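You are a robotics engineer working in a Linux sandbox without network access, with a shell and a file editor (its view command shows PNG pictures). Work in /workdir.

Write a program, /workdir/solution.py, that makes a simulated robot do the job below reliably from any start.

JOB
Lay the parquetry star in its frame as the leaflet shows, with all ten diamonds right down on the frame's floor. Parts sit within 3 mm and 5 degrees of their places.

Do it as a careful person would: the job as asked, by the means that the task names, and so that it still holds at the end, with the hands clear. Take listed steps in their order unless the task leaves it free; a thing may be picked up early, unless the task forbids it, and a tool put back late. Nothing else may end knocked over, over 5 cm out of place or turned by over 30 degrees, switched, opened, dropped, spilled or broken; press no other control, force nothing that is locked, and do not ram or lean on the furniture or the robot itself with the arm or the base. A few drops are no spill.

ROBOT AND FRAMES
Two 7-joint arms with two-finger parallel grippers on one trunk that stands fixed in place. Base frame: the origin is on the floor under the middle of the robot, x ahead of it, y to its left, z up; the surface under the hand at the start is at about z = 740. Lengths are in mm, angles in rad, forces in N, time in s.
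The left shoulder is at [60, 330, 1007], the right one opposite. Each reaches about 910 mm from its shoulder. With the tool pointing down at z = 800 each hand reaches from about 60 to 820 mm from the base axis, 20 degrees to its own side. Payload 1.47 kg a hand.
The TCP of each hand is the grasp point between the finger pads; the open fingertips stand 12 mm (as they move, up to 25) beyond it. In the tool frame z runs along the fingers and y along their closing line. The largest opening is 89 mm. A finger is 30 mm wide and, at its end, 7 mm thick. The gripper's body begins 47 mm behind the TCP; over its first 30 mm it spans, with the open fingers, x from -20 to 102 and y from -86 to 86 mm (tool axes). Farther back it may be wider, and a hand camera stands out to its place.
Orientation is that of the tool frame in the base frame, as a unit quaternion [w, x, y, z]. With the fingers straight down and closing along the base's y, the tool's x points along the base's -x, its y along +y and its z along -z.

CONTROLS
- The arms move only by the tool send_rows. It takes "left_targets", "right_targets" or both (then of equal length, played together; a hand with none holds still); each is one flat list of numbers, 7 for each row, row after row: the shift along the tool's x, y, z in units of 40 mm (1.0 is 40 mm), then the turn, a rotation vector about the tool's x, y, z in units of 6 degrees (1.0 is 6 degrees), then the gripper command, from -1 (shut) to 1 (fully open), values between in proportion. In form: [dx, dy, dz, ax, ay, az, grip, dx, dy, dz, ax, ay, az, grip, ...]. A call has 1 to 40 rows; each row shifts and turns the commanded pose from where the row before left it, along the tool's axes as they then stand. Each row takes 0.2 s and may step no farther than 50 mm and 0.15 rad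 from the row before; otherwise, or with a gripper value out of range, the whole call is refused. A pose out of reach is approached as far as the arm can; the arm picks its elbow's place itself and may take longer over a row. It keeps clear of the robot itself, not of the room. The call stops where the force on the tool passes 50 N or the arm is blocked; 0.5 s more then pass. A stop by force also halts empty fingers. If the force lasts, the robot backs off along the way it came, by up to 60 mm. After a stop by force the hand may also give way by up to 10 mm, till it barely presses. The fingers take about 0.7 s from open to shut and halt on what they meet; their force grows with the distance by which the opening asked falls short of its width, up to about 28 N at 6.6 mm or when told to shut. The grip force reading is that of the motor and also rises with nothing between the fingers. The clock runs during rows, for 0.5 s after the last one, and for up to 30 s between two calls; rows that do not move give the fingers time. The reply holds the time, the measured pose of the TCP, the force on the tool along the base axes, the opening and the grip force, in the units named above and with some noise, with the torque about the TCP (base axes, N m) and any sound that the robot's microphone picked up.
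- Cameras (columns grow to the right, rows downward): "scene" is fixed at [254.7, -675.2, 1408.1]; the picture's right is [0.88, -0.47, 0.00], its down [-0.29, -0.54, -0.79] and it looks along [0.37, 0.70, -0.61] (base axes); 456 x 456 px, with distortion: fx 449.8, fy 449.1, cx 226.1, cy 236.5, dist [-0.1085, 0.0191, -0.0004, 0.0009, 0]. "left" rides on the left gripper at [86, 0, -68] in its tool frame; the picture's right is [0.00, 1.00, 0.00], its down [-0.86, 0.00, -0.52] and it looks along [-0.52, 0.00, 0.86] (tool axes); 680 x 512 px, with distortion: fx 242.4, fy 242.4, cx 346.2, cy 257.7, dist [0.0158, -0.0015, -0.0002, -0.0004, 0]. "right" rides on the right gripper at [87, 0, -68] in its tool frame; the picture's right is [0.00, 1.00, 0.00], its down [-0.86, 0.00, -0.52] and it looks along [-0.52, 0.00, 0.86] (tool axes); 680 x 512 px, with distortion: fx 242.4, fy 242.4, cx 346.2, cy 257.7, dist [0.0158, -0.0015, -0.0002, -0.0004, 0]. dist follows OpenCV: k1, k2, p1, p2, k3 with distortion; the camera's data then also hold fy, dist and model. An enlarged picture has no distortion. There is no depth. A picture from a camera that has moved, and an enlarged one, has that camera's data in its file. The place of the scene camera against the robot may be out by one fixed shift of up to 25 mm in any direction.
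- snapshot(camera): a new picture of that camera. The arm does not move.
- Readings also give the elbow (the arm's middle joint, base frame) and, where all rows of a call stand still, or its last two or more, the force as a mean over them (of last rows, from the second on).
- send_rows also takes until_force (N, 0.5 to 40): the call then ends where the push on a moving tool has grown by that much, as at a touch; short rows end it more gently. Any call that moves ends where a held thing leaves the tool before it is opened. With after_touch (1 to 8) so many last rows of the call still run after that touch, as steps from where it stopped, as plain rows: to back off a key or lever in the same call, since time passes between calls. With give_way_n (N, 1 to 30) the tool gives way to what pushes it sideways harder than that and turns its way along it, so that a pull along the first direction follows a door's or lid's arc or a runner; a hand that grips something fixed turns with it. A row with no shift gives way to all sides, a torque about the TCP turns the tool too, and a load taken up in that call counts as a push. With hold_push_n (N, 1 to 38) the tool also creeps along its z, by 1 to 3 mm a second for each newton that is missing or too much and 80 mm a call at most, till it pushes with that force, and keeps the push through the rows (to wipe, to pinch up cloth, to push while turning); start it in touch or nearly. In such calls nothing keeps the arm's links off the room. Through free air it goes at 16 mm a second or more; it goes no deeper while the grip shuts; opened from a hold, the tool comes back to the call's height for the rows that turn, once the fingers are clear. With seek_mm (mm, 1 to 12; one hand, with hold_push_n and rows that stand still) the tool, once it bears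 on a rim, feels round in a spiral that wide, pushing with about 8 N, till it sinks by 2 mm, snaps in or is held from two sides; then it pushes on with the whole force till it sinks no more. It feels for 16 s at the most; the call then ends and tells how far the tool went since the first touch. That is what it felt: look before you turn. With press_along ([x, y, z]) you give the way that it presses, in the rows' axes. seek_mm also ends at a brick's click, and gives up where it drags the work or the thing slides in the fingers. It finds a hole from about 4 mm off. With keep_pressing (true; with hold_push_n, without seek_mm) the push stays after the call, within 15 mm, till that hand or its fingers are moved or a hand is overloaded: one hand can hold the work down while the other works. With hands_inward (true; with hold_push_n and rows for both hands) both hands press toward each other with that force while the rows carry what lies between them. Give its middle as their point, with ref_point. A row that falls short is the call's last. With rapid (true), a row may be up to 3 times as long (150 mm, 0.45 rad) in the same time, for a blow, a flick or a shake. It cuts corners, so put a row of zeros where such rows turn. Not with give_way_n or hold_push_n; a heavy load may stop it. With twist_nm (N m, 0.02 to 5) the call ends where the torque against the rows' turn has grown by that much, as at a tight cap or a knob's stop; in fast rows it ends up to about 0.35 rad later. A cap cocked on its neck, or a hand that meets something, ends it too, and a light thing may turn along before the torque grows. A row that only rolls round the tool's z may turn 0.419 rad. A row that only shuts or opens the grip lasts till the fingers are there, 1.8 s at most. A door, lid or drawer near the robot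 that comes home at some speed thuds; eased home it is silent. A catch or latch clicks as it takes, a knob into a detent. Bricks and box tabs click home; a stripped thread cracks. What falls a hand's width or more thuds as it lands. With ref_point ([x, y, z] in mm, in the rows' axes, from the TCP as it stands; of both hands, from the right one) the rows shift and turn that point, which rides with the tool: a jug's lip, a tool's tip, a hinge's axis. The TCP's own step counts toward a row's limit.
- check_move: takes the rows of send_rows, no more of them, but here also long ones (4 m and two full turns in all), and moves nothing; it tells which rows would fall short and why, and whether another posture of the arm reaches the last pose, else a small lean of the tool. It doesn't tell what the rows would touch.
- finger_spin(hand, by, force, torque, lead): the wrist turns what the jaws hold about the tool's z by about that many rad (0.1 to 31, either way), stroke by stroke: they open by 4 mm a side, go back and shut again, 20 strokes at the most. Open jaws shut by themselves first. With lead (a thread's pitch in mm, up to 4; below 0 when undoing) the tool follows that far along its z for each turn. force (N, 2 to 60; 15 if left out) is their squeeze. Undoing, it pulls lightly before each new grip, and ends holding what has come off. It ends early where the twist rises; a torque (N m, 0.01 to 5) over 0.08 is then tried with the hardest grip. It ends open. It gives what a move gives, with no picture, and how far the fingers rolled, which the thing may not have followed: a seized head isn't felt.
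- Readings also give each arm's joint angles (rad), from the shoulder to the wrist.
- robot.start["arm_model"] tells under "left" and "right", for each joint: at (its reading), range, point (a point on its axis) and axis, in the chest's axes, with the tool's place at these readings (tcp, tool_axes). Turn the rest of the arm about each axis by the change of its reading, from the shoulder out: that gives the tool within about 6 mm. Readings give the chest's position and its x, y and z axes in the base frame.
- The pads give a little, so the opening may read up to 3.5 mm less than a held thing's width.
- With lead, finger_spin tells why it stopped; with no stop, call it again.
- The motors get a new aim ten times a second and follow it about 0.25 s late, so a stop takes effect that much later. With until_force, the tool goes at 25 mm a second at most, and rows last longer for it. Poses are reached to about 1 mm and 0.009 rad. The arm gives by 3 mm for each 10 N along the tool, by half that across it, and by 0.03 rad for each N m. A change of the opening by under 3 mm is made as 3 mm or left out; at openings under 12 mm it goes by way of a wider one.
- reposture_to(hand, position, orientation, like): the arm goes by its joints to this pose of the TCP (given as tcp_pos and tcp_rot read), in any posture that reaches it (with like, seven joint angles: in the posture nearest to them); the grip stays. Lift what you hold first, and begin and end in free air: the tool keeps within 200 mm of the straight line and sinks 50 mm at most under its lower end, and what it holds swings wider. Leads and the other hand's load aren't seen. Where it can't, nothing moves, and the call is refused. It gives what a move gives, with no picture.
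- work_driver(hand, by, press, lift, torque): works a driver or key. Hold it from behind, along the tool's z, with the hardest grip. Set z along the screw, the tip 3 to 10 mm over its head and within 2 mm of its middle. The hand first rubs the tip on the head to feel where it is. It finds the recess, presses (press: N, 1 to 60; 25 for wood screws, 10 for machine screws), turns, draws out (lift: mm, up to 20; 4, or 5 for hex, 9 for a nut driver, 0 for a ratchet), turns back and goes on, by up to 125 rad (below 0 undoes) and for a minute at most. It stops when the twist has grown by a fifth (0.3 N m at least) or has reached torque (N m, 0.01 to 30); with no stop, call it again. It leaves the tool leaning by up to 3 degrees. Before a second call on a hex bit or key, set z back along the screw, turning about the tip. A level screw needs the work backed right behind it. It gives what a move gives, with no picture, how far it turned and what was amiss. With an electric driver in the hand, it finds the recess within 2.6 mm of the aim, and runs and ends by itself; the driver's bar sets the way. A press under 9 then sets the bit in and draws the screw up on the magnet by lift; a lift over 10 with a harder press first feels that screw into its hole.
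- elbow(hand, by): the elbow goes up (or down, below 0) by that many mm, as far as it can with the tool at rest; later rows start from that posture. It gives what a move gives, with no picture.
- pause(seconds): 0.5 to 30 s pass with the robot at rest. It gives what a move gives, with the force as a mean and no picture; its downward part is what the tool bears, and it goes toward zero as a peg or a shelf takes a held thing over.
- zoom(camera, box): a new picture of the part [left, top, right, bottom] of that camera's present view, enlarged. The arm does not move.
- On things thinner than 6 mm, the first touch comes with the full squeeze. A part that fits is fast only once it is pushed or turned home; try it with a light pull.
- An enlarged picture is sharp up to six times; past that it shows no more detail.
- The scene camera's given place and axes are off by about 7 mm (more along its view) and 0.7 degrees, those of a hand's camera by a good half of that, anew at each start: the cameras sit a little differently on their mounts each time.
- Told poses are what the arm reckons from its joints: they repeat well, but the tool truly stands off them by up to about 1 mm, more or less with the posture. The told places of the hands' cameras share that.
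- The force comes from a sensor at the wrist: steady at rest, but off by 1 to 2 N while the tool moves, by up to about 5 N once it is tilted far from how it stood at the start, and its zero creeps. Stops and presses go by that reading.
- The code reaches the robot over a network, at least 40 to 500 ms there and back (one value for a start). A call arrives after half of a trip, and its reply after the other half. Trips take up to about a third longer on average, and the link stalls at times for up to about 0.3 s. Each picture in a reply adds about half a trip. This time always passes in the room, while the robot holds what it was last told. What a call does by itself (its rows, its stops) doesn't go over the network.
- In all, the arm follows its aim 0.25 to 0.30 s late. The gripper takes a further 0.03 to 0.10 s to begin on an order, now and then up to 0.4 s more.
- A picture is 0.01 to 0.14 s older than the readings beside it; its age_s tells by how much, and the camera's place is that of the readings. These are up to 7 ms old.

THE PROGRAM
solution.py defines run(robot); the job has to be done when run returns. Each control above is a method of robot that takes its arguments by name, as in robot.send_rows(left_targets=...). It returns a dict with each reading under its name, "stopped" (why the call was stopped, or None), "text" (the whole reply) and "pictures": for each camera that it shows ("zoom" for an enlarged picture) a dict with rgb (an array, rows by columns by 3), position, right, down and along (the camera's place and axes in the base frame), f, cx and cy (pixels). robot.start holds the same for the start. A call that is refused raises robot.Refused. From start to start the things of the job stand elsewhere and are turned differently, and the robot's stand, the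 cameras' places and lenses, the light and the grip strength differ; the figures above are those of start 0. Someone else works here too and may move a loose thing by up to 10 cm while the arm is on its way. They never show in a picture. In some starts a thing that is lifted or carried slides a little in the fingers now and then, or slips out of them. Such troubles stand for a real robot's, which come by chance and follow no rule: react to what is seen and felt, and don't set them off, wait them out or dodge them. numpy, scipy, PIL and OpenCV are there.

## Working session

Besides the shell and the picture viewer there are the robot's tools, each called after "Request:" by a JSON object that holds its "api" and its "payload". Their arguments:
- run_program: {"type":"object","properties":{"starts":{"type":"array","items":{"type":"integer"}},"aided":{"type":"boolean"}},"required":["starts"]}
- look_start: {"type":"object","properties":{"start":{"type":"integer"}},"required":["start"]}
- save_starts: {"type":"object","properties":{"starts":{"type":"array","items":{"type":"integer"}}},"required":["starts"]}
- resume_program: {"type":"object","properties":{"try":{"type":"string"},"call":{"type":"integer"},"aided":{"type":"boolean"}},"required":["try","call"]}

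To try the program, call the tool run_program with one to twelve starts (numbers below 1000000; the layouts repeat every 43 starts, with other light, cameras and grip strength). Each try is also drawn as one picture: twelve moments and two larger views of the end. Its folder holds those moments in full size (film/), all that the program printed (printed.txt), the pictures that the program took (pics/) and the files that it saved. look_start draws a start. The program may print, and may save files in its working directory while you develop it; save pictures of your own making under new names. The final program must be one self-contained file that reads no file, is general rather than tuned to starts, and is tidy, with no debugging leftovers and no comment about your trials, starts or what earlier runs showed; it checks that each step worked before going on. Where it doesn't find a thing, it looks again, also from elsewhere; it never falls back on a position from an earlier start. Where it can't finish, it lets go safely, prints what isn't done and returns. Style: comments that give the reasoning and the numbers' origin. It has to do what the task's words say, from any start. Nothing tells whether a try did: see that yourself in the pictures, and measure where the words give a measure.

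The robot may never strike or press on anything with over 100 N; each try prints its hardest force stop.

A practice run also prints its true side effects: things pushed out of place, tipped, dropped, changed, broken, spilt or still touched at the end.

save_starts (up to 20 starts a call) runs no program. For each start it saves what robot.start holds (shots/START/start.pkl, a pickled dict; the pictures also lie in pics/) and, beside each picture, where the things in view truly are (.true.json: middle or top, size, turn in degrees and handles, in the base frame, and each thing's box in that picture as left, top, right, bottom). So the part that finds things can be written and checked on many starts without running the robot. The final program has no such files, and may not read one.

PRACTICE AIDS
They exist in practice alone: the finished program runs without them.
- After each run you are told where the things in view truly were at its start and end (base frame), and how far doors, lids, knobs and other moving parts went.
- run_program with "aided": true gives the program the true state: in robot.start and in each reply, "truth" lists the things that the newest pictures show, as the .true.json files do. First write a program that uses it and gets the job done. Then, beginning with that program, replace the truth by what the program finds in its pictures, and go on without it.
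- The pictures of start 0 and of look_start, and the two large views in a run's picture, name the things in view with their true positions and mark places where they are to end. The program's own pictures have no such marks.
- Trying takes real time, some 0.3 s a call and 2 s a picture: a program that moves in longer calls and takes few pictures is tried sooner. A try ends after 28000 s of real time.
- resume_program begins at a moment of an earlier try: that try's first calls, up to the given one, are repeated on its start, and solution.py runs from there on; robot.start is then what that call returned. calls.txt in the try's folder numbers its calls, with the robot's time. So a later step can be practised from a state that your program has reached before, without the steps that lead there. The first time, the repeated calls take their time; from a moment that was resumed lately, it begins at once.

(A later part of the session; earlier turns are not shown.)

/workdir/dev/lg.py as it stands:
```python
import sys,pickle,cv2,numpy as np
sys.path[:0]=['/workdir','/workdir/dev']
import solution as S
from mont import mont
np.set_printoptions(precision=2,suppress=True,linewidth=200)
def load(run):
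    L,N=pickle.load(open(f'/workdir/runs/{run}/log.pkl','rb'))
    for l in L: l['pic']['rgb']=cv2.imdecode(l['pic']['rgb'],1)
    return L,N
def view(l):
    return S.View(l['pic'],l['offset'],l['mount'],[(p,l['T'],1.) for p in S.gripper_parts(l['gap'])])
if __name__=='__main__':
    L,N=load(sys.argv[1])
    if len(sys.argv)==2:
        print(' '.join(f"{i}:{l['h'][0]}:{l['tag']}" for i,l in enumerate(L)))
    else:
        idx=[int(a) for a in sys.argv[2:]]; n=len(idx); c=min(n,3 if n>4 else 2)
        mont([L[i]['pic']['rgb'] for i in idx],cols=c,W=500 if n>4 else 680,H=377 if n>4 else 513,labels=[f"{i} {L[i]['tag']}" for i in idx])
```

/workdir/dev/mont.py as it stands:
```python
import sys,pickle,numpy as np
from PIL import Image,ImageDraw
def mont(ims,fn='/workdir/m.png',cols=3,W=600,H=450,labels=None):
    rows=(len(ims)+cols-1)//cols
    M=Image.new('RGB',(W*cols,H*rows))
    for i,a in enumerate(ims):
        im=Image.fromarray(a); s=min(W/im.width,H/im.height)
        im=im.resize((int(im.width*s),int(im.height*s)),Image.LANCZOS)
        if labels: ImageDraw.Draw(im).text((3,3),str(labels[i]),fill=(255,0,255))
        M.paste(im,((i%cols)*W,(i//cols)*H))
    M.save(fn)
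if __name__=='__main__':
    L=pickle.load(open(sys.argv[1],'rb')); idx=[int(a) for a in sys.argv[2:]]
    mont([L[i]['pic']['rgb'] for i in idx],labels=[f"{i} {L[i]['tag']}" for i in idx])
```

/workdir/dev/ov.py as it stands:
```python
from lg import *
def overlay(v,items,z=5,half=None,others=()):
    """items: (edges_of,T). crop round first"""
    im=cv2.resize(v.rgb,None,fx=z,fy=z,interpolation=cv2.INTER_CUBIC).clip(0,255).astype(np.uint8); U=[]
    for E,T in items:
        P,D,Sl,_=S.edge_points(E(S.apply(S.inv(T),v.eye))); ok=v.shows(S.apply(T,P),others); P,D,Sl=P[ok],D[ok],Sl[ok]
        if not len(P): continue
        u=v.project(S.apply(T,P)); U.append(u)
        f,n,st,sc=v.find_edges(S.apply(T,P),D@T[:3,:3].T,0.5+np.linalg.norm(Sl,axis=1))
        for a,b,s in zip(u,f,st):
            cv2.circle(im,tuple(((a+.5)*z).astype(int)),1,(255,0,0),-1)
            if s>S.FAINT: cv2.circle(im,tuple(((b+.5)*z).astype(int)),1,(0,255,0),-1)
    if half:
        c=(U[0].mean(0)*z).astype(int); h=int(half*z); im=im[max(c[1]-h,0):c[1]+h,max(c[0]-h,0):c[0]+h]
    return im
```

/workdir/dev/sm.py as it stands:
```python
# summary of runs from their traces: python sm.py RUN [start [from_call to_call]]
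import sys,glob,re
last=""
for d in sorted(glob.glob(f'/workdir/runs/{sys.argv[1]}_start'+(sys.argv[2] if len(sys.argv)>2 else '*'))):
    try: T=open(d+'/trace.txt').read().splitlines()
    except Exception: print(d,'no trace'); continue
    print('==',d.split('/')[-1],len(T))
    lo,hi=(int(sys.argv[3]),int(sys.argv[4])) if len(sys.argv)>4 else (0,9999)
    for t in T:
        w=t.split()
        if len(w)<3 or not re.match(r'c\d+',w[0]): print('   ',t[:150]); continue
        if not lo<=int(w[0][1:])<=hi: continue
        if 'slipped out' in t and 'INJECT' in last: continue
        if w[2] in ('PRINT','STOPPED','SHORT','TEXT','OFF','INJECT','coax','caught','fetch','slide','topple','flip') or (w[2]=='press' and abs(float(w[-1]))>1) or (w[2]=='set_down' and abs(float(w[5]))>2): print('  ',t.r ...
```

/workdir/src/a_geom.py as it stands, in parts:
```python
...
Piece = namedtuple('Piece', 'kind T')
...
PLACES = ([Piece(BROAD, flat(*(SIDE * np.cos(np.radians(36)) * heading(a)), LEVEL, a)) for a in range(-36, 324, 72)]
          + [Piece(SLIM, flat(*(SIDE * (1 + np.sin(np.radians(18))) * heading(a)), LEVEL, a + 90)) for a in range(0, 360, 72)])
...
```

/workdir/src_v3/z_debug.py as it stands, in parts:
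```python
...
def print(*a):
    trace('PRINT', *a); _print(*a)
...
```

Request:
{"api": "run_program", "payload": {"starts": [21,23,24,25,26,27,28,29,30,31,32,34], "aided": true}}

```text
start 21: the program ran to its end; ended at 530 s after 326 calls; force stops 0; side effects: none; picture: runs/024_start21/film.png
truly, at the start (base frame, mm): broad diamond middle [503.0, 132.0, 750.0], turned -74.0 degrees; broad diamond middle [561.0, 279.0, 750.0], turned -92.0 degrees; broad diamond middle [615.0, 139.0, 750.0], turned -96.0 degrees; broad diamond middle [723.0, 134.0, 750.0], turned -96.0 degrees; broad diamond middle [671.0, 277.0, 750.0], turned -99.0 degrees; slim diamond middle [552.0, -213.0, 750.0], turned -93.0 degrees; slim diamond middle [440.0, -300.0, 750.0], turned 55.0 degrees; slim diamond middle [576.0, -327.0, 750.0], turned -97.0 degrees; slim diamond middle [699.0, -244.0, 750.0], turned -98.0 degrees; slim diamond middle [690.0, -364.0, 750.0], turned -80.0 degrees; brass finial middle [488.0, 490.0, 895.0], turned -180.0 degrees; ten-sided frame middle [585.0, -50.0, 752.0], turned -90.0 degrees; top rail middle [600.0, 490.0, 868.0], turned 180.0 degrees; drawer front middle [535.0, -465.0, 808.0], turned 0.0 degrees; spindle middle [534.0, 490.0, 816.0], turned -180.0 degrees; spindle middle [578.0, 490.0, 816.0], turned 180.0 degrees
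truly, at the end (base frame, mm): broad diamond middle [618.0, -74.0, 761.0], turned -126.0 degrees; broad diamond middle [618.0, -27.0, 761.0], turned -54.0 degrees; broad diamond middle [573.0, -12.0, 761.0], turned -162.0 degrees; broad diamond middle [573.0, -88.0, 761.0], turned -18.0 degrees; broad diamond middle [545.0, -50.0, 761.0], turned -90.0 degrees; slim diamond middle [532.0, -12.0, 761.0], turned -36.0 degrees; slim diamond middle [651.0, -50.0, 761.0], turned 0.0 degrees; slim diamond middle [605.0, 12.0, 761.0], turned -108.0 degrees; slim diamond middle [531.0, -88.0, 761.0], turned -144.0 degrees; slim diamond middle [605.0, -112.0, 761.0], turned -72.0 degrees; brass finial middle [488.0, 490.0, 895.0], turned -180.0 degrees; spindle middle [534.0, 490.0, 816.0], turned -180.0 degrees; drawer front middle [535.0, -465.0, 808.0], turned 0.0 degrees; top rail middle [600.0, 490.0, 868.0], turned 180.0 degrees; spindle middle [578.0, 490.0, 816.0], turned 180.0 degrees; divider middle [595.0, -465.0, 800.0], turned 0.0 degrees
Trying again: the broad diamond is not down on the floor of the frame
The star is laid.

start 23: the program ran to its end; ended at 669 s after 362 calls; force stops 0; side effects: none; picture: runs/024_start23/film.png
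truly, at the start (base frame, mm): broad diamond middle [508.0, 173.0, 750.0], turned -80.0 degrees; broad diamond middle [494.0, 260.0, 750.0], turned -83.0 degrees; broad diamond middle [617.0, 202.0, 750.0], turned -68.0 degrees; broad diamond middle [725.0, 169.0, 750.0], turned -106.0 degrees; broad diamond middle [639.0, 314.0, 750.0], turned -81.0 degrees; slim diamond middle [514.0, -170.0, 750.0], turned -74.0 degrees; slim diamond middle [411.0, -260.0, 750.0], turned -134.0 degrees; slim diamond middle [577.0, -253.0, 750.0], turned -98.0 degrees; slim diamond middle [654.0, -183.0, 750.0], turned -79.0 degrees; slim diamond middle [703.0, -257.0, 750.0], turned -110.0 degrees; brass finial middle [488.0, 540.0, 895.0], turned -180.0 degrees; ten-sided frame middle [585.0, 0.0, 752.0], turned -90.0 degrees; top rail middle [600.0, 540.0, 868.0], turned 180.0 degrees; spindle middle [534.0, 540.0, 816.0], turned -180.0 degrees; spindle middle [578.0, 540.0, 816.0], turned 180.0 degrees
truly, at the end (base frame, mm): broad diamond middle [618.0, -24.0, 761.0], turned -126.0 degrees; broad diamond middle [545.0, 0.0, 761.0], turned -90.0 degrees; broad diamond middle [617.0, 23.0, 761.0], turned -54.0 degrees; broad diamond middle [572.0, -38.0, 761.0], turned -18.0 degrees; broad diamond middle [573.0, 38.0, 761.0], turned -162.0 degrees; slim diamond middle [650.0, 0.0, 761.0], turned 0.0 degrees; slim diamond middle [532.0, 38.0, 761.0], turned -36.0 degrees; slim diamond middle [606.0, 62.0, 761.0], turned -108.0 degrees; slim diamond middle [532.0, -38.0, 761.0], turned -144.0 degrees; slim diamond middle [605.0, -62.0, 761.0], turned -72.0 degrees; brass finial middle [488.0, 540.0, 895.0], turned -180.0 degrees; drawer front middle [535.0, -415.0,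 808.0], turned 0.0 degrees; spindle middle [534.0, 540.0, 816.0], turned -180.0 degrees; divider middle [595.0, -415.0, 800.0], turned 0.0 degrees; top rail middle [600.0, 540.0, 868.0], turned 180.0 degrees; spindle middle [578.0, 540.0, 816.0], turned 180.0 degrees
Trying again: the fingers did not close on the sides of the diamond
Trying again: the diamond slipped out of the fingers
Trying again: the diamond slipped out of the fingers
The star is laid.

start 24: the program ran to its end; ended at 605 s after 320 calls; force stops 0; side effects: none; picture: runs/024_start24/film.png
truly, at the start (base frame, mm): broad diamond middle [500.0, 186.0, 750.0], turned -75.0 degrees; broad diamond middle [500.0, 311.0, 750.0], turned -116.0 degrees; broad diamond middle [611.0, 197.0, 750.0], turned -88.0 degrees; broad diamond middle [720.0, 177.0, 750.0], turned -104.0 degrees; broad diamond middle [618.0, 330.0, 750.0], turned -84.0 degrees; slim diamond middle [457.0, -201.0, 750.0], turned -77.0 degrees; slim diamond middle [440.0, -292.0, 750.0], turned -130.0 degrees; slim diamond middle [597.0, -167.0, 750.0], turned -73.0 degrees; slim diamond middle [603.0, -262.0, 750.0], turned -113.0 degrees; slim diamond middle [718.0, -316.0, 750.0], turned 62.0 degrees; drawer front middle [535.0, -415.0, 808.0], turned 0.0 degrees; divider middle [595.0, -415.0, 800.0], turned 0.0 degrees; ten-sided frame middle [585.0, 0.0, 752.0], turned -90.0 degrees; divider middle [645.0, -415.0, 800.0], turned 0.0 degrees; brass finial middle [488.0, 540.0, 895.0], turned -180.0 degrees; slotted block middle [620.0, -415.0, 755.0], turned 0.0 degrees
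truly, at the end (base frame, mm): broad diamond middle [618.0, -24.0, 761.0], turned -126.0 degrees; broad diamond middle [573.0, 39.0, 761.0], turned -162.0 degrees; broad diamond middle [618.0, 23.0, 761.0], turned -54.0 degrees; broad diamond middle [572.0, -38.0, 761.0], turned -18.0 degrees; broad diamond middle [545.0, 1.0, 761.0], turned -90.0 degrees; slim diamond middle [651.0, 0.0, 761.0], turned 0.0 degrees; slim diamond middle [532.0, -38.0, 761.0], turned -144.0 degrees; slim diamond middle [532.0, 38.0, 761.0], turned -36.0 degrees; slim diamond middle [606.0, 62.0, 761.0], turned -108.0 degrees; slim diamond middle [606.0, -62.0, 761.0], turned 108.0 degrees; brass finial middle [488.0, 540.0, 895.0], turned -180.0 degrees; drawer front middle [535.0, -415.0, 808.0], turned 0.0 degrees; spindle middle [534.0, 540.0, 816.0], turned -180.0 degrees; divider middle [595.0, -415.0, 800.0], turned 0.0 degrees; top rail middle [600.0, 540.0, 868.0], turned 180.0 degrees; spindle middle [578.0, 540.0, 816.0], turned 180.0 degrees
Trying again: the diamond slipped out of the fingers
The star is laid.

start 25: the program ran to its end; ended at 512 s after 322 calls; force stops 0; side effects: none; picture: runs/024_start25/film.png
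truly, at the start (base frame, mm): broad diamond middle [512.0, 183.0, 750.0], turned -95.0 degrees; broad diamond middle [417.0, 273.0, 750.0], turned -104.0 degrees; broad diamond middle [620.0, 211.0, 750.0], turned -88.0 degrees; broad diamond middle [724.0, 187.0, 750.0], turned -98.0 degrees; broad diamond middle [711.0, 313.0, 750.0], turned -73.0 degrees; slim diamond middle [435.0, -175.0, 750.0], turned -53.0 degrees; slim diamond middle [601.0, -325.0, 750.0], turned -113.0 degrees; slim diamond middle [590.0, -226.0, 750.0], turned -85.0 degrees; slim diamond middle [703.0, -158.0, 750.0], turned -87.0 degrees; slim diamond middle [714.0, -235.0, 750.0], turned -89.0 degrees; drawer front middle [535.0, -415.0, 808.0], turned 0.0 degrees; divider middle [595.0, -415.0, 800.0], turned 0.0 degrees; ten-sided frame middle [585.0, 0.0, 752.0], turned -90.0 degrees; divider middle [645.0, -415.0, 800.0], turned 0.0 degrees; brass finial middle [488.0, 540.0, 895.0], turned -180.0 degrees; slotted block middle [620.0, -415.0, 755.0], turned 0.0 degrees
truly, at the end (base frame, mm): broad diamond middle [618.0, -23.0, 761.0], turned -126.0 degrees; broad diamond middle [573.0, 39.0, 761.0], turned -162.0 degrees; broad diamond middle [618.0, 24.0, 761.0], turned -54.0 degrees; broad diamond middle [545.0, 0.0, 761.0], turned -90.0 degrees; broad diamond middle [572.0, -38.0, 761.0], turned -18.0 degrees; slim diamond middle [650.0, 0.0, 761.0], turned -1.0 degrees; slim diamond middle [606.0, -61.0, 761.0], turned -73.0 degrees; slim diamond middle [533.0, 39.0, 761.0], turned 144.0 degrees; slim diamond middle [605.0, 62.0, 761.0], turned -108.0 degrees; slim diamond middle [533.0, -38.0, 761.0], turned -144.0 degrees; brass finial middle [488.0, 540.0, 895.0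], turned -180.0 degrees; drawer front middle [535.0, -415.0, 808.0], turned 0.0 degrees; spindle middle [534.0, 540.0, 816.0], turned -180.0 degrees; divider middle [595.0, -415.0, 800.0], turned 0.0 degrees; top rail middle [600.0, 540.0, 868.0], turned 180.0 degrees; spindle middle [578.0, 540.0, 816.0], turned 180.0 degrees
Trying again: the fingers did not close on the sides of the diamond
The star is laid.

start 26: the program ran to its end; ended at 532 s after 336 calls; force stops 0; side effects: none; picture: runs/024_start26/film.png
truly, at the start (base frame, mm): broad diamond middle [510.0, 183.0, 750.0], turned -82.0 degrees; broad diamond middle [461.0, 285.0, 750.0], turned -63.0 degrees; broad diamond middle [603.0, 265.0, 750.0], turned -84.0 degrees; broad diamond middle [698.0, 182.0, 750.0], turned -98.0 degrees; broad diamond middle [718.0, 274.0, 750.0], turned -92.0 degrees; slim diamond middle [495.0, -182.0, 750.0], turned -60.0 degrees; slim diamond middle [402.0, -266.0, 750.0], turned -98.0 degrees; slim diamond middle [568.0, -279.0, 750.0], turned -69.0 degrees; slim diamond middle [660.0, -195.0, 750.0], turned -114.0 degrees; slim diamond middle [698.0, -316.0, 750.0], turned -89.0 degrees; brass finial middle [488.0, 540.0, 895.0], turned -180.0 degrees; spindle middle [534.0, 540.0, 816.0], turned -180.0 degrees; top rail middle [600.0, 540.0, 868.0], turned 180.0 degrees; spindle middle [578.0, 540.0, 816.0], turned 180.0 degrees; drawer front middle [535.0, -415.0, 808.0], turned 0.0 degrees; spindle middle [622.0, 540.0, 816.0], turned 180.0 degrees
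truly, at the end (base frame, mm): broad diamond middle [618.0, -24.0, 761.0], turned -126.0 degrees; broad diamond middle [618.0, 23.0, 761.0], turned -54.0 degrees; broad diamond middle [573.0, 38.0, 761.0], turned -162.0 degrees; broad diamond middle [545.0, 0.0, 761.0], turned -90.0 degrees; broad diamond middle [573.0, -38.0, 761.0], turned -19.0 degrees; slim diamond middle [651.0, 1.0, 761.0], turned 0.0 degrees; slim diamond middle [532.0, -38.0, 761.0], turned 36.0 degrees; slim diamond middle [532.0, 38.0, 761.0], turned -36.0 degrees; slim diamond middle [605.0, 62.0, 761.0], turned -108.0 degrees; slim diamond middle [606.0, -62.0, 761.0], turned -72.0 degrees; brass finial middle [488.0, 540.0, 895.0], turned -180.0 degrees; drawer front middle [535.0, -415.0, 808.0], turned 0.0 degrees; spindle middle [534.0, 540.0, 816.0], turned -180.0 degrees; divider middle [595.0, -415.0, 800.0], turned 0.0 degrees; top rail middle [600.0, 540.0, 868.0], turned 180.0 degrees; spindle middle [578.0, 540.0, 816.0], turned 180.0 degrees
The star is laid.

start 27: the program ran to its end; ended at 531 s after 300 calls; force stops 0; side effects: none; picture: runs/024_start27/film.png
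truly, at the start (base frame, mm): broad diamond middle [488.0, 228.0, 750.0], turned -93.0 degrees; broad diamond middle [573.0, 372.0, 750.0], turned -118.0 degrees; broad diamond middle [650.0, 228.0, 750.0], turned -85.0 degrees; broad diamond middle [755.0, 218.0, 750.0], turned -96.0 degrees; broad diamond middle [686.0, 379.0, 750.0], turned -96.0 degrees; slim diamond middle [525.0, -125.0, 750.0], turned -80.0 degrees; slim diamond middle [553.0, -219.0, 750.0], turned -78.0 degrees; slim diamond middle [643.0, -139.0, 750.0], turned -112.0 degrees; slim diamond middle [761.0, -162.0, 750.0], turned -96.0 degrees; slim diamond middle [670.0, -250.0, 750.0], turned -97.0 degrees; drawer front middle [585.0, -365.0, 808.0], turned 0.0 degrees; divider middle [645.0, -365.0, 800.0], turned 0.0 degrees; ten-sided frame middle [635.0, 50.0, 752.0], turned -90.0 degrees; divider middle [695.0, -365.0, 800.0], turned 0.0 degrees; brass finial middle [538.0, 590.0, 895.0], turned -180.0 degrees; slotted block middle [670.0, -365.0, 755.0], turned 0.0 degrees
truly, at the end (base frame, mm): broad diamond middle [668.0, 26.0, 761.0], turned -126.0 degrees; broad diamond middle [623.0, 89.0, 761.0], turned -162.0 degrees; broad diamond middle [668.0, 74.0, 761.0], turned -54.0 degrees; broad diamond middle [623.0, 12.0, 761.0], turned -18.0 degrees; broad diamond middle [596.0, 50.0, 761.0], turned -90.0 degrees; slim diamond middle [700.0, 50.0, 761.0], turned 0.0 degrees; slim diamond middle [655.0, 112.0, 761.0], turned -108.0 degrees; slim diamond middle [582.0, 88.0, 761.0], turned -36.0 degrees; slim diamond middle [656.0, -12.0, 761.0], turned -72.0 degrees; slim diamond middle [583.0, 12.0, 761.0], turned -145.0 degrees; drawer front middle [585.0, -365.0, 808.0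], turned 0.0 degrees; brass finial middle [538.0, 590.0, 895.0], turned -180.0 degrees; divider middle [645.0, -365.0, 800.0], turned 0.0 degrees; spindle middle [584.0, 590.0, 816.0], turned -180.0 degrees; divider middle [695.0, -365.0, 800.0], turned 0.0 degrees; top rail middle [650.0, 590.0, 868.0], turned 180.0 degrees
Trying again: the diamond slipped out of the fingers
The star is laid.

start 28: the program ran to its end; ended at 556 s after 320 calls; force stops 0; side effects: none; picture: runs/024_start28/film.png
truly, at the start (base frame, mm): broad diamond middle [506.0, 168.0, 750.0], turned -58.0 degrees; broad diamond middle [493.0, 294.0, 750.0], turned -129.0 degrees; broad diamond middle [657.0, 264.0, 750.0], turned -86.0 degrees; broad diamond middle [687.0, 184.0, 750.0], turned -94.0 degrees; broad diamond middle [770.0, 296.0, 750.0], turned -87.0 degrees; slim diamond middle [508.0, -184.0, 750.0], turned -106.0 degrees; slim diamond middle [531.0, -258.0, 750.0], turned -95.0 degrees; slim diamond middle [663.0, -263.0, 750.0], turned -82.0 degrees; slim diamond middle [763.0, -179.0, 750.0], turned -110.0 degrees; slim diamond middle [747.0, -324.0, 750.0], turned -82.0 degrees; drawer front middle [585.0, -415.0, 808.0], turned 0.0 degrees; ten-sided frame middle [635.0, 0.0, 752.0], turned -90.0 degrees; divider middle [645.0, -415.0, 800.0], turned 0.0 degrees; brass finial middle [538.0, 540.0, 895.0], turned -180.0 degrees; divider middle [695.0, -415.0, 800.0], turned 0.0 degrees; slotted block middle [670.0, -415.0, 755.0], turned 0.0 degrees
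truly, at the end (base frame, mm): broad diamond middle [668.0, -24.0, 761.0], turned -126.0 degrees; broad diamond middle [623.0, 38.0, 761.0], turned -162.0 degrees; broad diamond middle [668.0, 23.0, 761.0], turned -54.0 degrees; broad diamond middle [596.0, 0.0, 761.0], turned -90.0 degrees; broad diamond middle [623.0, -38.0, 761.0], turned -18.0 degrees; slim diamond middle [701.0, -1.0, 761.0], turned 180.0 degrees; slim diamond middle [583.0, -37.0, 761.0], turned -144.0 degrees; slim diamond middle [582.0, 38.0, 761.0], turned -36.0 degrees; slim diamond middle [656.0, 62.0, 761.0], turned -108.0 degrees; slim diamond middle [656.0, -62.0, 761.0], turned -72.0 degrees; brass finial middle [538.0, 540.0, 895.0], turned -180.0 degrees; drawer front middle [585.0, -415.0, 808.0], turned 0.0 degrees; spindle middle [584.0, 540.0, 816.0], turned -180.0 degrees; divider middle [645.0, -415.0, 800.0], turned 0.0 degrees; top rail middle [650.0, 540.0, 868.0], turned 180.0 degrees; spindle middle [628.0, 540.0, 816.0], turned 180.0 degrees
The star is laid.

start 29: the program ran to its end; ended at 590 s after 308 calls; force stops 0; side effects: none; picture: runs/024_start29/film.png
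truly, at the start (base frame, mm): broad diamond middle [517.0, 221.0, 750.0], turned -81.0 degrees; broad diamond middle [517.0, 371.0, 750.0], turned -73.0 degrees; broad diamond middle [625.0, 234.0, 750.0], turned -90.0 degrees; broad diamond middle [720.0, 230.0, 750.0], turned -99.0 degrees; broad diamond middle [654.0, 386.0, 750.0], turned -56.0 degrees; slim diamond middle [502.0, -134.0, 750.0], turned -61.0 degrees; slim diamond middle [429.0, -214.0, 750.0], turned -82.0 degrees; slim diamond middle [615.0, -147.0, 750.0], turned -100.0 degrees; slim diamond middle [720.0, -130.0, 750.0], turned -99.0 degrees; slim diamond middle [694.0, -249.0, 750.0], turned -51.0 degrees; brass finial middle [488.0, 590.0, 895.0], turned -180.0 degrees; ten-sided frame middle [585.0, 50.0, 752.0], turned -90.0 degrees; drawer front middle [535.0, -365.0, 808.0], turned 0.0 degrees; spindle middle [534.0, 590.0, 816.0], turned -180.0 degrees; top rail middle [600.0, 590.0, 868.0], turned 180.0 degrees; divider middle [595.0, -365.0, 800.0], turned 0.0 degrees
truly, at the end (base frame, mm): broad diamond middle [573.0, 89.0, 761.0], turned -162.0 degrees; broad diamond middle [545.0, 51.0, 761.0], turned -90.0 degrees; broad diamond middle [618.0, 27.0, 761.0], turned -126.0 degrees; broad diamond middle [572.0, 12.0, 761.0], turned -18.0 degrees; broad diamond middle [618.0, 74.0, 761.0], turned -54.0 degrees; slim diamond middle [651.0, 49.0, 761.0], turned 0.0 degrees; slim diamond middle [605.0, 112.0, 761.0], turned -108.0 degrees; slim diamond middle [532.0, 88.0, 761.0], turned -36.0 degrees; slim diamond middle [532.0, 12.0, 761.0], turned -145.0 degrees; slim diamond middle [605.0, -12.0, 761.0], turned -72.0 degrees; drawer front middle [535.0, -365.0, 808.0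], turned 0.0 degrees; brass finial middle [488.0, 590.0, 895.0], turned -180.0 degrees; divider middle [595.0, -365.0, 800.0], turned 0.0 degrees; spindle middle [534.0, 590.0, 816.0], turned -180.0 degrees; divider middle [645.0, -365.0, 800.0], turned 0.0 degrees; slotted block middle [620.0, -365.0, 755.0], turned 0.0 degrees
Trying again: the frame is not where it was
The star is laid.

start 30: the program ran to its end; ended at 518 s after 304 calls; force stops 0; side effects: none; picture: runs/024_start30/film.png
truly, at the start (base frame, mm): broad diamond middle [512.0, 275.0, 750.0], turned -80.0 degrees; broad diamond middle [433.0, 388.0, 750.0], turned -102.0 degrees; broad diamond middle [611.0, 375.0, 750.0], turned -61.0 degrees; broad diamond middle [700.0, 275.0, 750.0], turned -104.0 degrees; broad diamond middle [721.0, 421.0, 750.0], turned -79.0 degrees; slim diamond middle [498.0, -106.0, 750.0], turned -75.0 degrees; slim diamond middle [505.0, -182.0, 750.0], turned -95.0 degrees; slim diamond middle [611.0, -104.0, 750.0], turned -15.0 degrees; slim diamond middle [717.0, -104.0, 750.0], turned -104.0 degrees; slim diamond middle [703.0, -188.0, 750.0], turned -70.0 degrees; ten-sided frame middle [585.0, 100.0, 752.0], turned -90.0 degrees; drawer front middle [535.0, -315.0, 808.0], turned 0.0 degrees; divider middle [595.0, -315.0, 800.0], turned 0.0 degrees; brass finial middle [488.0, 640.0, 895.0], turned -180.0 degrees
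truly, at the end (base frame, mm): broad diamond middle [572.0, 138.0, 761.0], turned -162.0 degrees; broad diamond middle [618.0, 77.0, 761.0], turned -126.0 degrees; broad diamond middle [618.0, 124.0, 761.0], turned -54.0 degrees; broad diamond middle [545.0, 100.0, 761.0], turned -90.0 degrees; broad diamond middle [573.0, 62.0, 761.0], turned -18.0 degrees; slim diamond middle [605.0, 162.0, 761.0], turned -108.0 degrees; slim diamond middle [532.0, 138.0, 761.0], turned -36.0 degrees; slim diamond middle [650.0, 100.0, 761.0], turned 0.0 degrees; slim diamond middle [533.0, 62.0, 761.0], turned -144.0 degrees; slim diamond middle [606.0, 38.0, 761.0], turned -72.0 degrees; drawer front middle [535.0, -315.0, 808.0], turned 0.0 degrees; divider middle [595.0, -315.0, 800.0], turned 0.0 degrees; brass finial middle [488.0, 640.0, 895.0], turned -180.0 degrees; divider middle [645.0, -315.0, 800.0], turned 0.0 degrees; slotted block middle [620.0, -315.0, 755.0], turned 0.0 degrees; lower drawer side middle [570.0, -530.0, 755.0], turned -90.0 degrees
The star is laid.

start 31: the program ran to its end; ended at 508 s after 298 calls; force stops 0; side effects: none; picture: runs/024_start31/film.png
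truly, at the start (base frame, mm): broad diamond middle [498.0, 195.0, 750.0], turned -94.0 degrees; broad diamond middle [529.0, 303.0, 750.0], turned -87.0 degrees; broad diamond middle [613.0, 201.0, 750.0], turned -100.0 degrees; broad diamond middle [717.0, 194.0, 750.0], turned -92.0 degrees; broad diamond middle [661.0, 289.0, 750.0], turned -94.0 degrees; slim diamond middle [503.0, -203.0, 750.0], turned -74.0 degrees; slim diamond middle [608.0, -291.0, 750.0], turned -117.0 degrees; slim diamond middle [625.0, -228.0, 750.0], turned -86.0 degrees; slim diamond middle [676.0, -161.0, 750.0], turned -81.0 degrees; slim diamond middle [720.0, -275.0, 750.0], turned -83.0 degrees; drawer front middle [535.0, -415.0, 808.0], turned 0.0 degrees; brass finial middle [488.0, 540.0, 895.0], turned -180.0 degrees; ten-sided frame middle [585.0, 0.0, 752.0], turned -90.0 degrees; divider middle [595.0, -415.0, 800.0], turned 0.0 degrees; top rail middle [600.0, 540.0, 868.0], turned 180.0 degrees; spindle middle [534.0, 540.0, 816.0], turned -180.0 degrees
truly, at the end (base frame, mm): broad diamond middle [618.0, -24.0, 761.0], turned -126.0 degrees; broad diamond middle [618.0, 23.0, 761.0], turned -54.0 degrees; broad diamond middle [573.0, 38.0, 761.0], turned -162.0 degrees; broad diamond middle [573.0, -39.0, 761.0], turned -18.0 degrees; broad diamond middle [545.0, 0.0, 761.0], turned -90.0 degrees; slim diamond middle [651.0, -1.0, 761.0], turned 0.0 degrees; slim diamond middle [605.0, 62.0, 761.0], turned -108.0 degrees; slim diamond middle [533.0, 38.0, 761.0], turned -36.0 degrees; slim diamond middle [532.0, -38.0, 761.0], turned -144.0 degrees; slim diamond middle [605.0, -62.0, 761.0], turned -72.0 degrees; brass finial middle [488.0, 540.0, 895.0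], turned -180.0 degrees; drawer front middle [535.0, -415.0, 808.0], turned 0.0 degrees; spindle middle [534.0, 540.0, 816.0], turned -180.0 degrees; divider middle [595.0, -415.0, 800.0], turned 0.0 degrees; top rail middle [600.0, 540.0, 868.0], turned 180.0 degrees; spindle middle [578.0, 540.0, 816.0], turned 180.0 degrees
The star is laid.

start 32: the program ran to its end; ended at 420 s after 258 calls; force stops 0; side effects: star slim is still touched; picture: runs/024_start32/film.png
truly, at the start (base frame, mm): broad diamond middle [422.0, 159.0, 750.0], turned -91.0 degrees; broad diamond middle [512.0, 319.0, 750.0], turned -64.0 degrees; broad diamond middle [605.0, 179.0, 750.0], turned -87.0 degrees; broad diamond middle [720.0, 165.0, 750.0], turned -103.0 degrees; broad diamond middle [709.0, 305.0, 750.0], turned -180.0 degrees; slim diamond middle [500.0, -212.0, 750.0], turned -94.0 degrees; slim diamond middle [606.0, -327.0, 750.0], turned -93.0 degrees; slim diamond middle [615.0, -169.0, 750.0], turned -90.0 degrees; slim diamond middle [721.0, -173.0, 750.0], turned -99.0 degrees; slim diamond middle [695.0, -258.0, 750.0], turned -66.0 degrees; ten-sided frame middle [585.0, 0.0, 752.0], turned -90.0 degrees; brass finial middle [488.0, 540.0, 895.0], turned -180.0 degrees; top rail middle [600.0, 540.0, 868.0], turned 180.0 degrees; spindle middle [534.0, 540.0, 816.0], turned -180.0 degrees; spindle middle [578.0, 540.0, 816.0], turned 180.0 degrees; drawer front middle [535.0, -415.0, 808.0], turned 0.0 degrees
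truly, at the end (base frame, mm): broad diamond middle [617.0, -25.0, 761.0], turned -126.0 degrees; broad diamond middle [617.0, 23.0, 761.0], turned -54.0 degrees; broad diamond middle [572.0, 39.0, 761.0], turned -162.0 degrees; broad diamond middle [544.0, 0.0, 761.0], turned -90.0 degrees; broad diamond middle [572.0, -39.0, 761.0], turned 162.0 degrees; slim diamond middle [651.0, -1.0, 761.0], turned -180.0 degrees; slim diamond middle [606.0, -327.0, 750.0], turned -93.0 degrees; slim diamond middle [607.0, 62.0, 761.0], turned -108.0 degrees; slim diamond middle [532.0, 39.0, 761.0], turned 144.0 degrees; slim diamond middle [695.0, -259.0, 804.0], turned -66.0 degrees; drawer back middle [695.0, -415.0, 808.0], turned 0.0 degrees; divider middle [645.0, -415.0, 800.0], turned 0.0 degrees; divider middle [595.0, -415.0, 800.0], turned 0.0 degrees; slotted block middle [620.0, -415.0, 755.0], turned 0.0 degrees; drawer front middle [535.0, -415.0, 808.0], turned 0.0 degrees; carton leaflet middle [881.0, -295.0, 873.0], turned 90.0 degrees
Trying again: there is no room to set a diamond down
Trying again: there is no room to set a diamond down
Trying again: there is no room to set a diamond down
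Trying again: there is no room to set a diamond down
Trying again: there is no room to set a diamond down
Trying again: there is no room to set a diamond down
Trying again: there is no room to set a diamond down
Trying again: there is no room to set a diamond down
Trying again: there is no room to set a diamond down
Trying again: there is no room to set a diamond down
Trying again: there is no room to set a diamond down
Trying again: there is no room to set a diamond down
Trying again: there is no room to set a diamond down
Trying again: there is no room to set a diamond down
Trying again: there is no room to set a diamond down
While leaving: there is no room to set a diamond down
While leaving: there is no room to set a diamond down
While leaving: there is no room to set a diamond down
Not done: no diamond lies true in places [9, 10].

start 34: the program ran to its end; ended at 625 s after 327 calls; force stops 0; side effects: none; picture: runs/024_start34/film.png
truly, at the start (base frame, mm): broad diamond middle [425.0, 172.0, 750.0], turned -70.0 degrees; broad diamond middle [463.0, 301.0, 750.0], turned -91.0 degrees; broad diamond middle [620.0, 236.0, 750.0], turned -99.0 degrees; broad diamond middle [720.0, 180.0, 750.0], turned -99.0 degrees; broad diamond middle [631.0, 326.0, 750.0], turned -105.0 degrees; slim diamond middle [501.0, -202.0, 750.0], turned -65.0 degrees; slim diamond middle [588.0, -312.0, 750.0], turned -106.0 degrees; slim diamond middle [615.0, -225.0, 750.0], turned -92.0 degrees; slim diamond middle [712.0, -175.0, 750.0], turned -92.0 degrees; slim diamond middle [715.0, -308.0, 750.0], turned -70.0 degrees; lower drawer side middle [570.0, -630.0, 755.0], turned -90.0 degrees; ten-sided frame middle [585.0, 0.0, 752.0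], turned -90.0 degrees; drawer front middle [535.0, -415.0, 808.0], turned 0.0 degrees; divider middle [595.0, -415.0, 800.0], turned 0.0 degrees; brass finial middle [488.0, 540.0, 895.0], turned -180.0 degrees; divider middle [645.0, -415.0, 800.0], turned 0.0 degrees
truly, at the end (base frame, mm): broad diamond middle [619.0, -23.0, 761.0], turned -126.0 degrees; broad diamond middle [545.0, 1.0, 761.0], turned -90.0 degrees; broad diamond middle [618.0, 24.0, 761.0], turned -54.0 degrees; broad diamond middle [573.0, -37.0, 761.0], turned -18.0 degrees; broad diamond middle [573.0, 38.0, 761.0], turned -162.0 degrees; slim diamond middle [651.0, 0.0, 761.0], turned 0.0 degrees; slim diamond middle [533.0, -38.0, 761.0], turned -144.0 degrees; slim diamond middle [606.0, 63.0, 761.0], turned -108.0 degrees; slim diamond middle [532.0, 38.0, 761.0], turned 144.0 degrees; slim diamond middle [606.0, -61.0, 761.0], turned -73.0 degrees; brass finial middle [488.0, 540.0, 895.0], turned -180.0 degrees; drawer front middle [535.0, -415.0, 808.0], turned 0.0 degrees; spindle middle [534.0, 540.0, 816.0], turned -180.0 degrees; divider middle [595.0, -415.0, 800.0], turned 0.0 degrees; top rail middle [600.0, 540.0, 868.0], turned 180.0 degrees; spindle middle [578.0, 540.0, 816.0], turned 180.0 degrees
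The star is laid.
```

```bash
cd /workdir; python dev/sm.py 024 | grep -v -e " OFF " -e "no room" | cut -c1-150; cat dev/room.py
```

```text
== 024_start21 268
   c90 p13 ! the broad diamond is not down on the floor of the frame
   c97 p15 coax 1 [617.0 -26.7 760.8] 0.13 [-0.5 1.4 -0.1]
   c283 p37 slide right 19.43 [688.6 -362.7 784.4 -79.1 -0.0 -0.0] ((-10 0) (-20 10) (-30 20))
   c315 p42 coax 8 [532.2 -88.8 761.0] 0.01 [-1.4 1.2 0.3]
   c326 p43 PRINT The star is laid.
== 024_start23 355
   c37 p9 ! the fingers did not close on the sides of the diamond
   c50 p11 STOPPED stopped in row 4 (left hand): the held thing left the tool; the commanded pose is now the measured one
   c50 p11 ! the diamond slipped out of the fingers
   c168 p25 STOPPED stopped in row 5 (left hand): the held thing left the tool; the commanded pose is now the measured one
   c168 p25 ! the diamond slipped out of the fingers
   c174 p27 fetch 4 left 4.00 [697.1 134.8 771.1 36.0 2.8 2.8] 4.00
   c213 p31 SHORT left hand would fall short: row 2, 3 (row 2: the arm would meet the other arm; short by 7.0 mm and 0.035 rad; anoth
   c239 p34 coax 3 [545.7 0.5 761.0] 0.01 [-1.1 -1.6 -0.1]
   c250 p35 SHORT left hand would fall short: row 3, 4 (row 3: the arm would meet the other arm; short by 6.0 mm and 0.035 rad; anoth
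   c251 p35 SHORT left hand would fall short: row 3, 4 (row 3: the arm would meet the other arm; short by 7.0 mm and 0.052 rad; anoth
   c324 p44 coax 7 [533.9 38.4 761.0] 0.02 [-1.8 -1.0 0.3]
   c362 p48 PRINT The star is laid.
== 024_start24 270
   c233 p32 coax 7 [533.2 39.8 761.0] 0.02 [-1.2 -1.4 0.1]
   c243 p33 coax 7 [533.3 39.9 761.0] 0.02 [-1.3 -1.5 0.0]
   c280 p37 fetch 9 right 17.57 [714.6 -312.0 770.8 -46.5 -12.1 -0.0] 0.07
   c288 p38 STOPPED stopped in row 6 (right hand): the held thing left the tool; the commanded pose is now the measured one
   c288 p38 ! the diamond slipped out of the fingers
   c320 p42 PRINT The star is laid.
== 024_start25 266
   c34 p8 SHORT right hand would fall short: row 2, 3 (row 2: the arm would meet the other arm; short by 21.0 mm and 0.035 rad; anoth
   c58 p11 SHORT right hand would fall short: row 3, 4 (row 3: the arm would meet the other arm; short by 18.0 mm and 0.157 rad; anot
   c198 p27 ! the fingers did not close on the sides of the diamond
   c285 p37 slide right 34.50 [602.5 -334.7 787.4 -83.1 -10.0 0.0] ((0 10) (0 20))
   c322 p42 PRINT The star is laid.
== 024_start26 270
   c157 p23 coax 3 [546.7 2.9 761.1] 0.01 [-1.8 -1.0 -0.2]
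   c193 p27 coax 3 [546.6 2.5 761.0] 0.01 [-1.8 -0.6 -0.2]
   c204 p28 SHORT left hand would fall short: row 3, 4 (row 3: the arm would meet the other arm; short by 22.0 mm and 0.192 rad; anot
   c291 p37 slide right 16.60 [698.0 -314.6 784.4 -88.9 -0.0 -0.0] ((-10 0) (-20 10) (-30 20))
   c325 p42 coax 1 [619.4 26.6 761.0] 0.01 [-1.3 -1.3 0.4]
   c336 p43 PRINT The star is laid.
== 024_start27 241
   c88 p15 STOPPED stopped in row 5 (left hand): the held thing left the tool; the commanded pose is now the measured one
   c88 p15 ! the diamond slipped out of the fingers
   c104 p18 caught [0.0 -0.3 5.8 -0.0 -0.0 0.1]
   c300 p41 PRINT The star is laid.
== 024_start28 250
   c137 p20 fetch 4 left 24.05 [762.0 291.6 770.9 38.9 -18.0 -0.0] 0.04
   c252 p33 coax 3 [595.8 1.5 761.0] 0.02 [-1.8 -0.7 0.4]
   c286 p37 slide right 32.44 [748.2 -332.9 785.9 -81.6 -10.0 -0.0] ((-10 10) (-20 20) (-30 30))
   c320 p42 PRINT The star is laid.
== 024_start29 245
   c257 p35 slide right 16.54 [692.2 -248.9 784.3 -81.6 0.0 -0.0] ((-10 0) (-20 0) (-30 0) (-40 0))
   c274 p39 ! the frame is not where it was
   c308 p42 PRINT The star is laid.
== 024_start30 233
   c156 p23 coax 3 [545.3 100.7 761.0] 0.01 [-1.9 -1.0 -0.5]
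   c268 p36 slide right 15.41 [700.7 -189.4 784.4 -10.0 -0.0 -0.0] ((0 10) (0 20) (0 30))
   c304 p41 PRINT The star is laid.
== 024_start31 224
   c162 p23 coax 2 [575.5 38.4 760.9] 0.00 [-1.7 -0.8 0.4]
   c298 p39 PRINT The star is laid.
== 024_start32 196
   c245 p32 fetch 8 right 27.48 [684.3 -259.0 770.2 -174.6 24.1 -0.0] 0.11
   c258 p33 PRINT Not done: no diamond lies true in places [9, 10].
== 024_start34 259
   c246 p32 coax 7 [534.8 40.8 760.9] 0.01 [-1.3 -1.5 -0.6]
   c257 p33 fetch 8 right 23.55 [584.3 -306.4 770.0 -33.9 -18.1 -0.1] 0.11
   c295 p37 slide right 36.28 [718.9 -312.2 787.3 -69.7 -20.0 -0.0] ((-10 0) (-20 10) (-30 20) (-40 30) (-50 40))
   c327 p42 PRINT The star is laid.
from lg import *
L,N=load(sys.argv[1]); free=N['free']; fu=cv2.morphologyEx((~free).astype(np.uint8),cv2.MORPH_OPEN,S.disc(6))
im=np.dstack([free*120+N['bare']*100,free*120+N['bare']*100,fu*255]).astype(np.uint8)[::-1,::-1]
ims=[cv2.cvtColor(im,cv2.COLOR_BGR2RGB)]+[L[int(a)]['pic']['rgb'] for a in sys.argv[2:]]
mont(ims,cols=2,W=651,H=451)
```

```bash
cd /workdir && python dev/lg.py 024_start32; python dev/room.py 024_start32 4 8 33; tail -32 runs/024_start32/trace.txt | grep -v "no room" | cut -c1-200
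```

```text
0:l:find_frame 1:l:calibrate 2:l:calibrate 3:l:calibrate 4:l:survey_side 5:r:calibrate 6:r:calibrate 7:r:calibrate 8:r:survey_side 9:r:look_again 10:r:lay 11:r:inspect 12:l:look_again 13:l:lay 14:l:inspect 15:l:look_again 16:l:lay 17:l:inspect 18:l:look_again 19:l:lay 20:l:inspect 21:l:look_again 22:l:lay 23:l:inspect 24:l:look_again 25:l:lay 26:l:inspect 27:r:look_again 28:r:lay 29:r:inspect 30:r:look_again 31:r:lay 32:r:inspect 33:r:look_again
c244 p32 inspect 0 [0.4 0.2] -0.04 0.98 1.00
c244 p32 inspect 1 [0.6 -0.3] 0.01 1.00 1.00
c244 p32 inspect 2 [1.7 0.0] 0.43 0.83 1.00
c244 p32 inspect 3 [-1.1 -1.1] -0.04 1.00 1.00
c244 p32 inspect 4 [0.7 0.0] 0.32 1.00 1.00
c244 p32 inspect 5 [-0.7 0.4] 0.33 0.99 1.00
c244 p32 inspect 6 [-1.0 0.4] -0.24 1.00 1.00
c244 p32 inspect 7 [0.3 -0.2] 0.47 1.00 1.00
c245 p32 fetch 8 right 27.48 [684.3 -259.0 770.2 -174.6 24.1 -0.0] 0.11
c245 p32 way 3 82.88 25.30
c248 p33 confirm slim [693.9 -257.9 748.9] 0.06 0.80 4 0.91 1.00 True
c254 p33 gripped 28.80 [0.7 -0.1 -0.7 0.3 -0.4 0.1] 13.00
c258 p33 PRINT Not done: no diamond lies true in places [9, 10].
c258 p33 cpu 27.32
```

View /workdir/m.png

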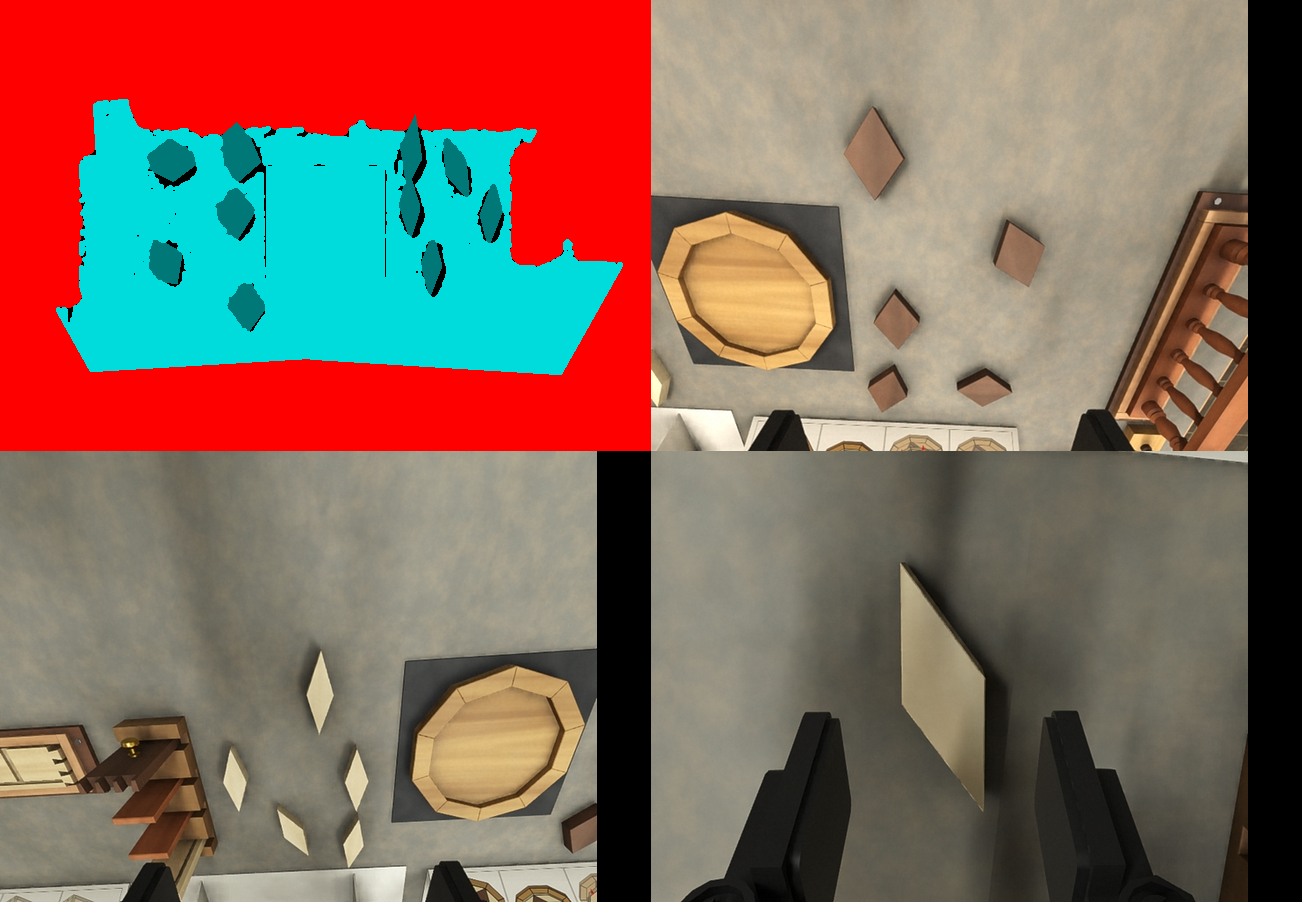

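```bash
cd /workdir && for s in "21 74 101" "29 264 285" "27 96 112"; do set -- $s; echo == $1; awk -v a=$2 -v b=$3 '{c=substr($1,2)+0; if(c>=a&&c<=b)print}' runs/024_start$1/trace.txt | grep -v -e " way "  -e " inspect " | cut -c1-170; done; grep -h "SHORT" runs/024_start2[356]/trace.txt | cut -c1-250; cd dev; cat > t24.py <<'E'
from ov import *
L,N=load('024_start29'); l=L[39]; v=view(l)
P=[S.Piece(S.PLACES[n].kind,T) for n,T in l['laid'].items()]+[S.Piece(S.SLIM,l['T']@l['held'][1])]
print(l['q'],l['laid'].keys())
mont([overlay(v,[(S.frame_edges,l['frame'])],z=2,others=[(k,T,1.5) for k,T in P])],cols=1,W=1100,H=830)
E
python t24.py
```

```text
== 21
c80 p13 settled [-0.5 0.3 1.5 0.1 0.5 0.1] [0.0 -0.1 -0.2]
c81 p13 down 1 False [0.2 -0.5 0.4 0.1 0.5 0.1] 0.00 [-0.1 -0.1 0.1]
c88 p13 press 1 False [0.0 0.0] 0.10
c90 p13 PRINT Trying again: the broad diamond is not down on the floor of the frame
c93 p14 frame [0.7 0.0 0.0] 0.01 0.99 20
c95 p14 OFF [1.0 0.3 2.4 -0.1 0.5 -0.4]
c97 p15 frame [0.3 0.1 -0.1] 0.05 1.00 20
c97 p15 confirm broad [617.0 -26.7 760.8] 0.13 0.98 6 0.81 1.00 True
c97 p15 confirm broad [617.0 -26.7 760.7] 0.13 0.98 6 0.81 1.00 True
c97 p15 confirm broad [615.0 -75.9 783.8] 0.06 0.71 8 0.41 0.83 False
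c97 p15 loose ((broad [720.0 136.0 750.0] 0) (broad [612.0 140.0 751.0] 0) (broad [668.0 278.0 751.0] 0) (slim [575.0 -326.0 750.0] 0) (slim [550.0 -213.0 750.0] 0) (slim
c97 p15 coax 1 [617.0 -26.7 760.8] 0.13 [-0.5 1.4 -0.1]
c101 p15 press 1 True [-0.5 1.4] -0.10
== 29
c265 p37 confirm slim [653.2 -248.8 749.2] 0.24 1.00 4 0.95 1.00 True
c265 p37 loose ((slim [653.0 -249.0 749.0] 0))
c266 p37 lay 9 right 10.23 [653.1 -248.7 777.7 -123.2 -0.1 -0.2] [604.2 -11.6 789.5 -143.8 0.0 0.0]
c268 p38 confirm slim [652.8 -248.6 750.0] 0.29 1.00 4 0.94 1.00 True
c271 p38 gripped 28.80 [0.2 0.2 -0.2 0.1 0.0 -0.2] 6.50
c274 p39 held [-0.3 0.9 -0.0 0.0 -0.0 0.1] 1.00 4 1.00
c274 p39 frame [0.2 -0.7 0.2] 0.07 1.00 2
c274 p39 PRINT Trying again: the frame is not where it was
c279 p39 set_down [0.8 1.7 -0.3 -0.5 -0.0 0.0]
c282 p39 lay 9 right 9.94 [374.5 17.2 778.5 -168.0 0.0 0.0] [604.2 -11.6 789.5 -179.8 0.0 0.0]
c284 p40 confirm slim [373.9 17.8 750.1] 0.09 1.00 4 0.94 1.00 True
== 27
c97 p17 gripped 47.10 [0.2 -0.1 -0.3 0.0 0.1 -0.2] 9.00
c100 p18 held [0.2 0.2 -0.2 0.1 -0.1 -0.5] 0.99 4 0.99
c100 p18 frame [0.1 0.3 0.4] 0.47 1.00 9
c103 p18 settled [-0.3 -0.0 -0.3 -0.0 0.0 -0.0] [-0.4 -0.1 -0.3]
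c104 p18 down 2 True [0.0 -0.3 5.8 -0.0 -0.0 0.1] 0.00 [-0.1 0.3 -0.2]
c104 p18 caught [0.0 -0.3 5.8 -0.0 -0.0 0.1]
c106 p19 held [0.4 -0.3 -0.1 0.0 0.0 0.2] 0.50 3 0.33
c106 p19 held [0.4 -0.3 6.3 0.0 0.0 0.1] 1.00 3 1.00
c106 p19 frame [0.2 0.3 0.2] 0.48 1.00 10
c110 p19 settled [0.1 0.2 -0.2 -0.1 0.0 0.0] [-0.4 0.0 -0.7]
c111 p19 down 2 False [1.3 -0.5 -0.3 -0.1 0.0 0.1] 0.00 [-0.4 0.0 1.2]
c213 p31 SHORT left hand would fall short: row 2, 3 (row 2: the arm would meet the other arm; short by 7.0 mm and 0.035 rad; another posture of the arm reaches the last pose)
c250 p35 SHORT left hand would fall short: row 3, 4 (row 3: the arm would meet the other arm; short by 6.0 mm and 0.035 rad; another posture of the arm reaches the last pose)
c251 p35 SHORT left hand would fall short: row 3, 4 (row 3: the arm would meet the other arm; short by 7.0 mm and 0.052 rad; another posture of the arm reaches the last pose)
c34 p8 SHORT right hand would fall short: row 2, 3 (row 2: the arm would meet the other arm; short by 21.0 mm and 0.035 rad; another posture of the arm reaches the last pose)
c58 p11 SHORT right hand would fall short: row 3, 4 (row 3: the arm would meet the other arm; short by 18.0 mm and 0.157 rad; another posture of the arm reaches the last pose)
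c204 p28 SHORT left hand would fall short: row 3, 4 (row 3: the arm would meet the other arm; short by 22.0 mm and 0.192 rad; another posture of the arm reaches the last pose)
[ 604.26  -11.18  821.   -144.      0.11   -0.04] dict_keys([0, 1, 2, 3, 4, 5, 6, 7, 8])
```

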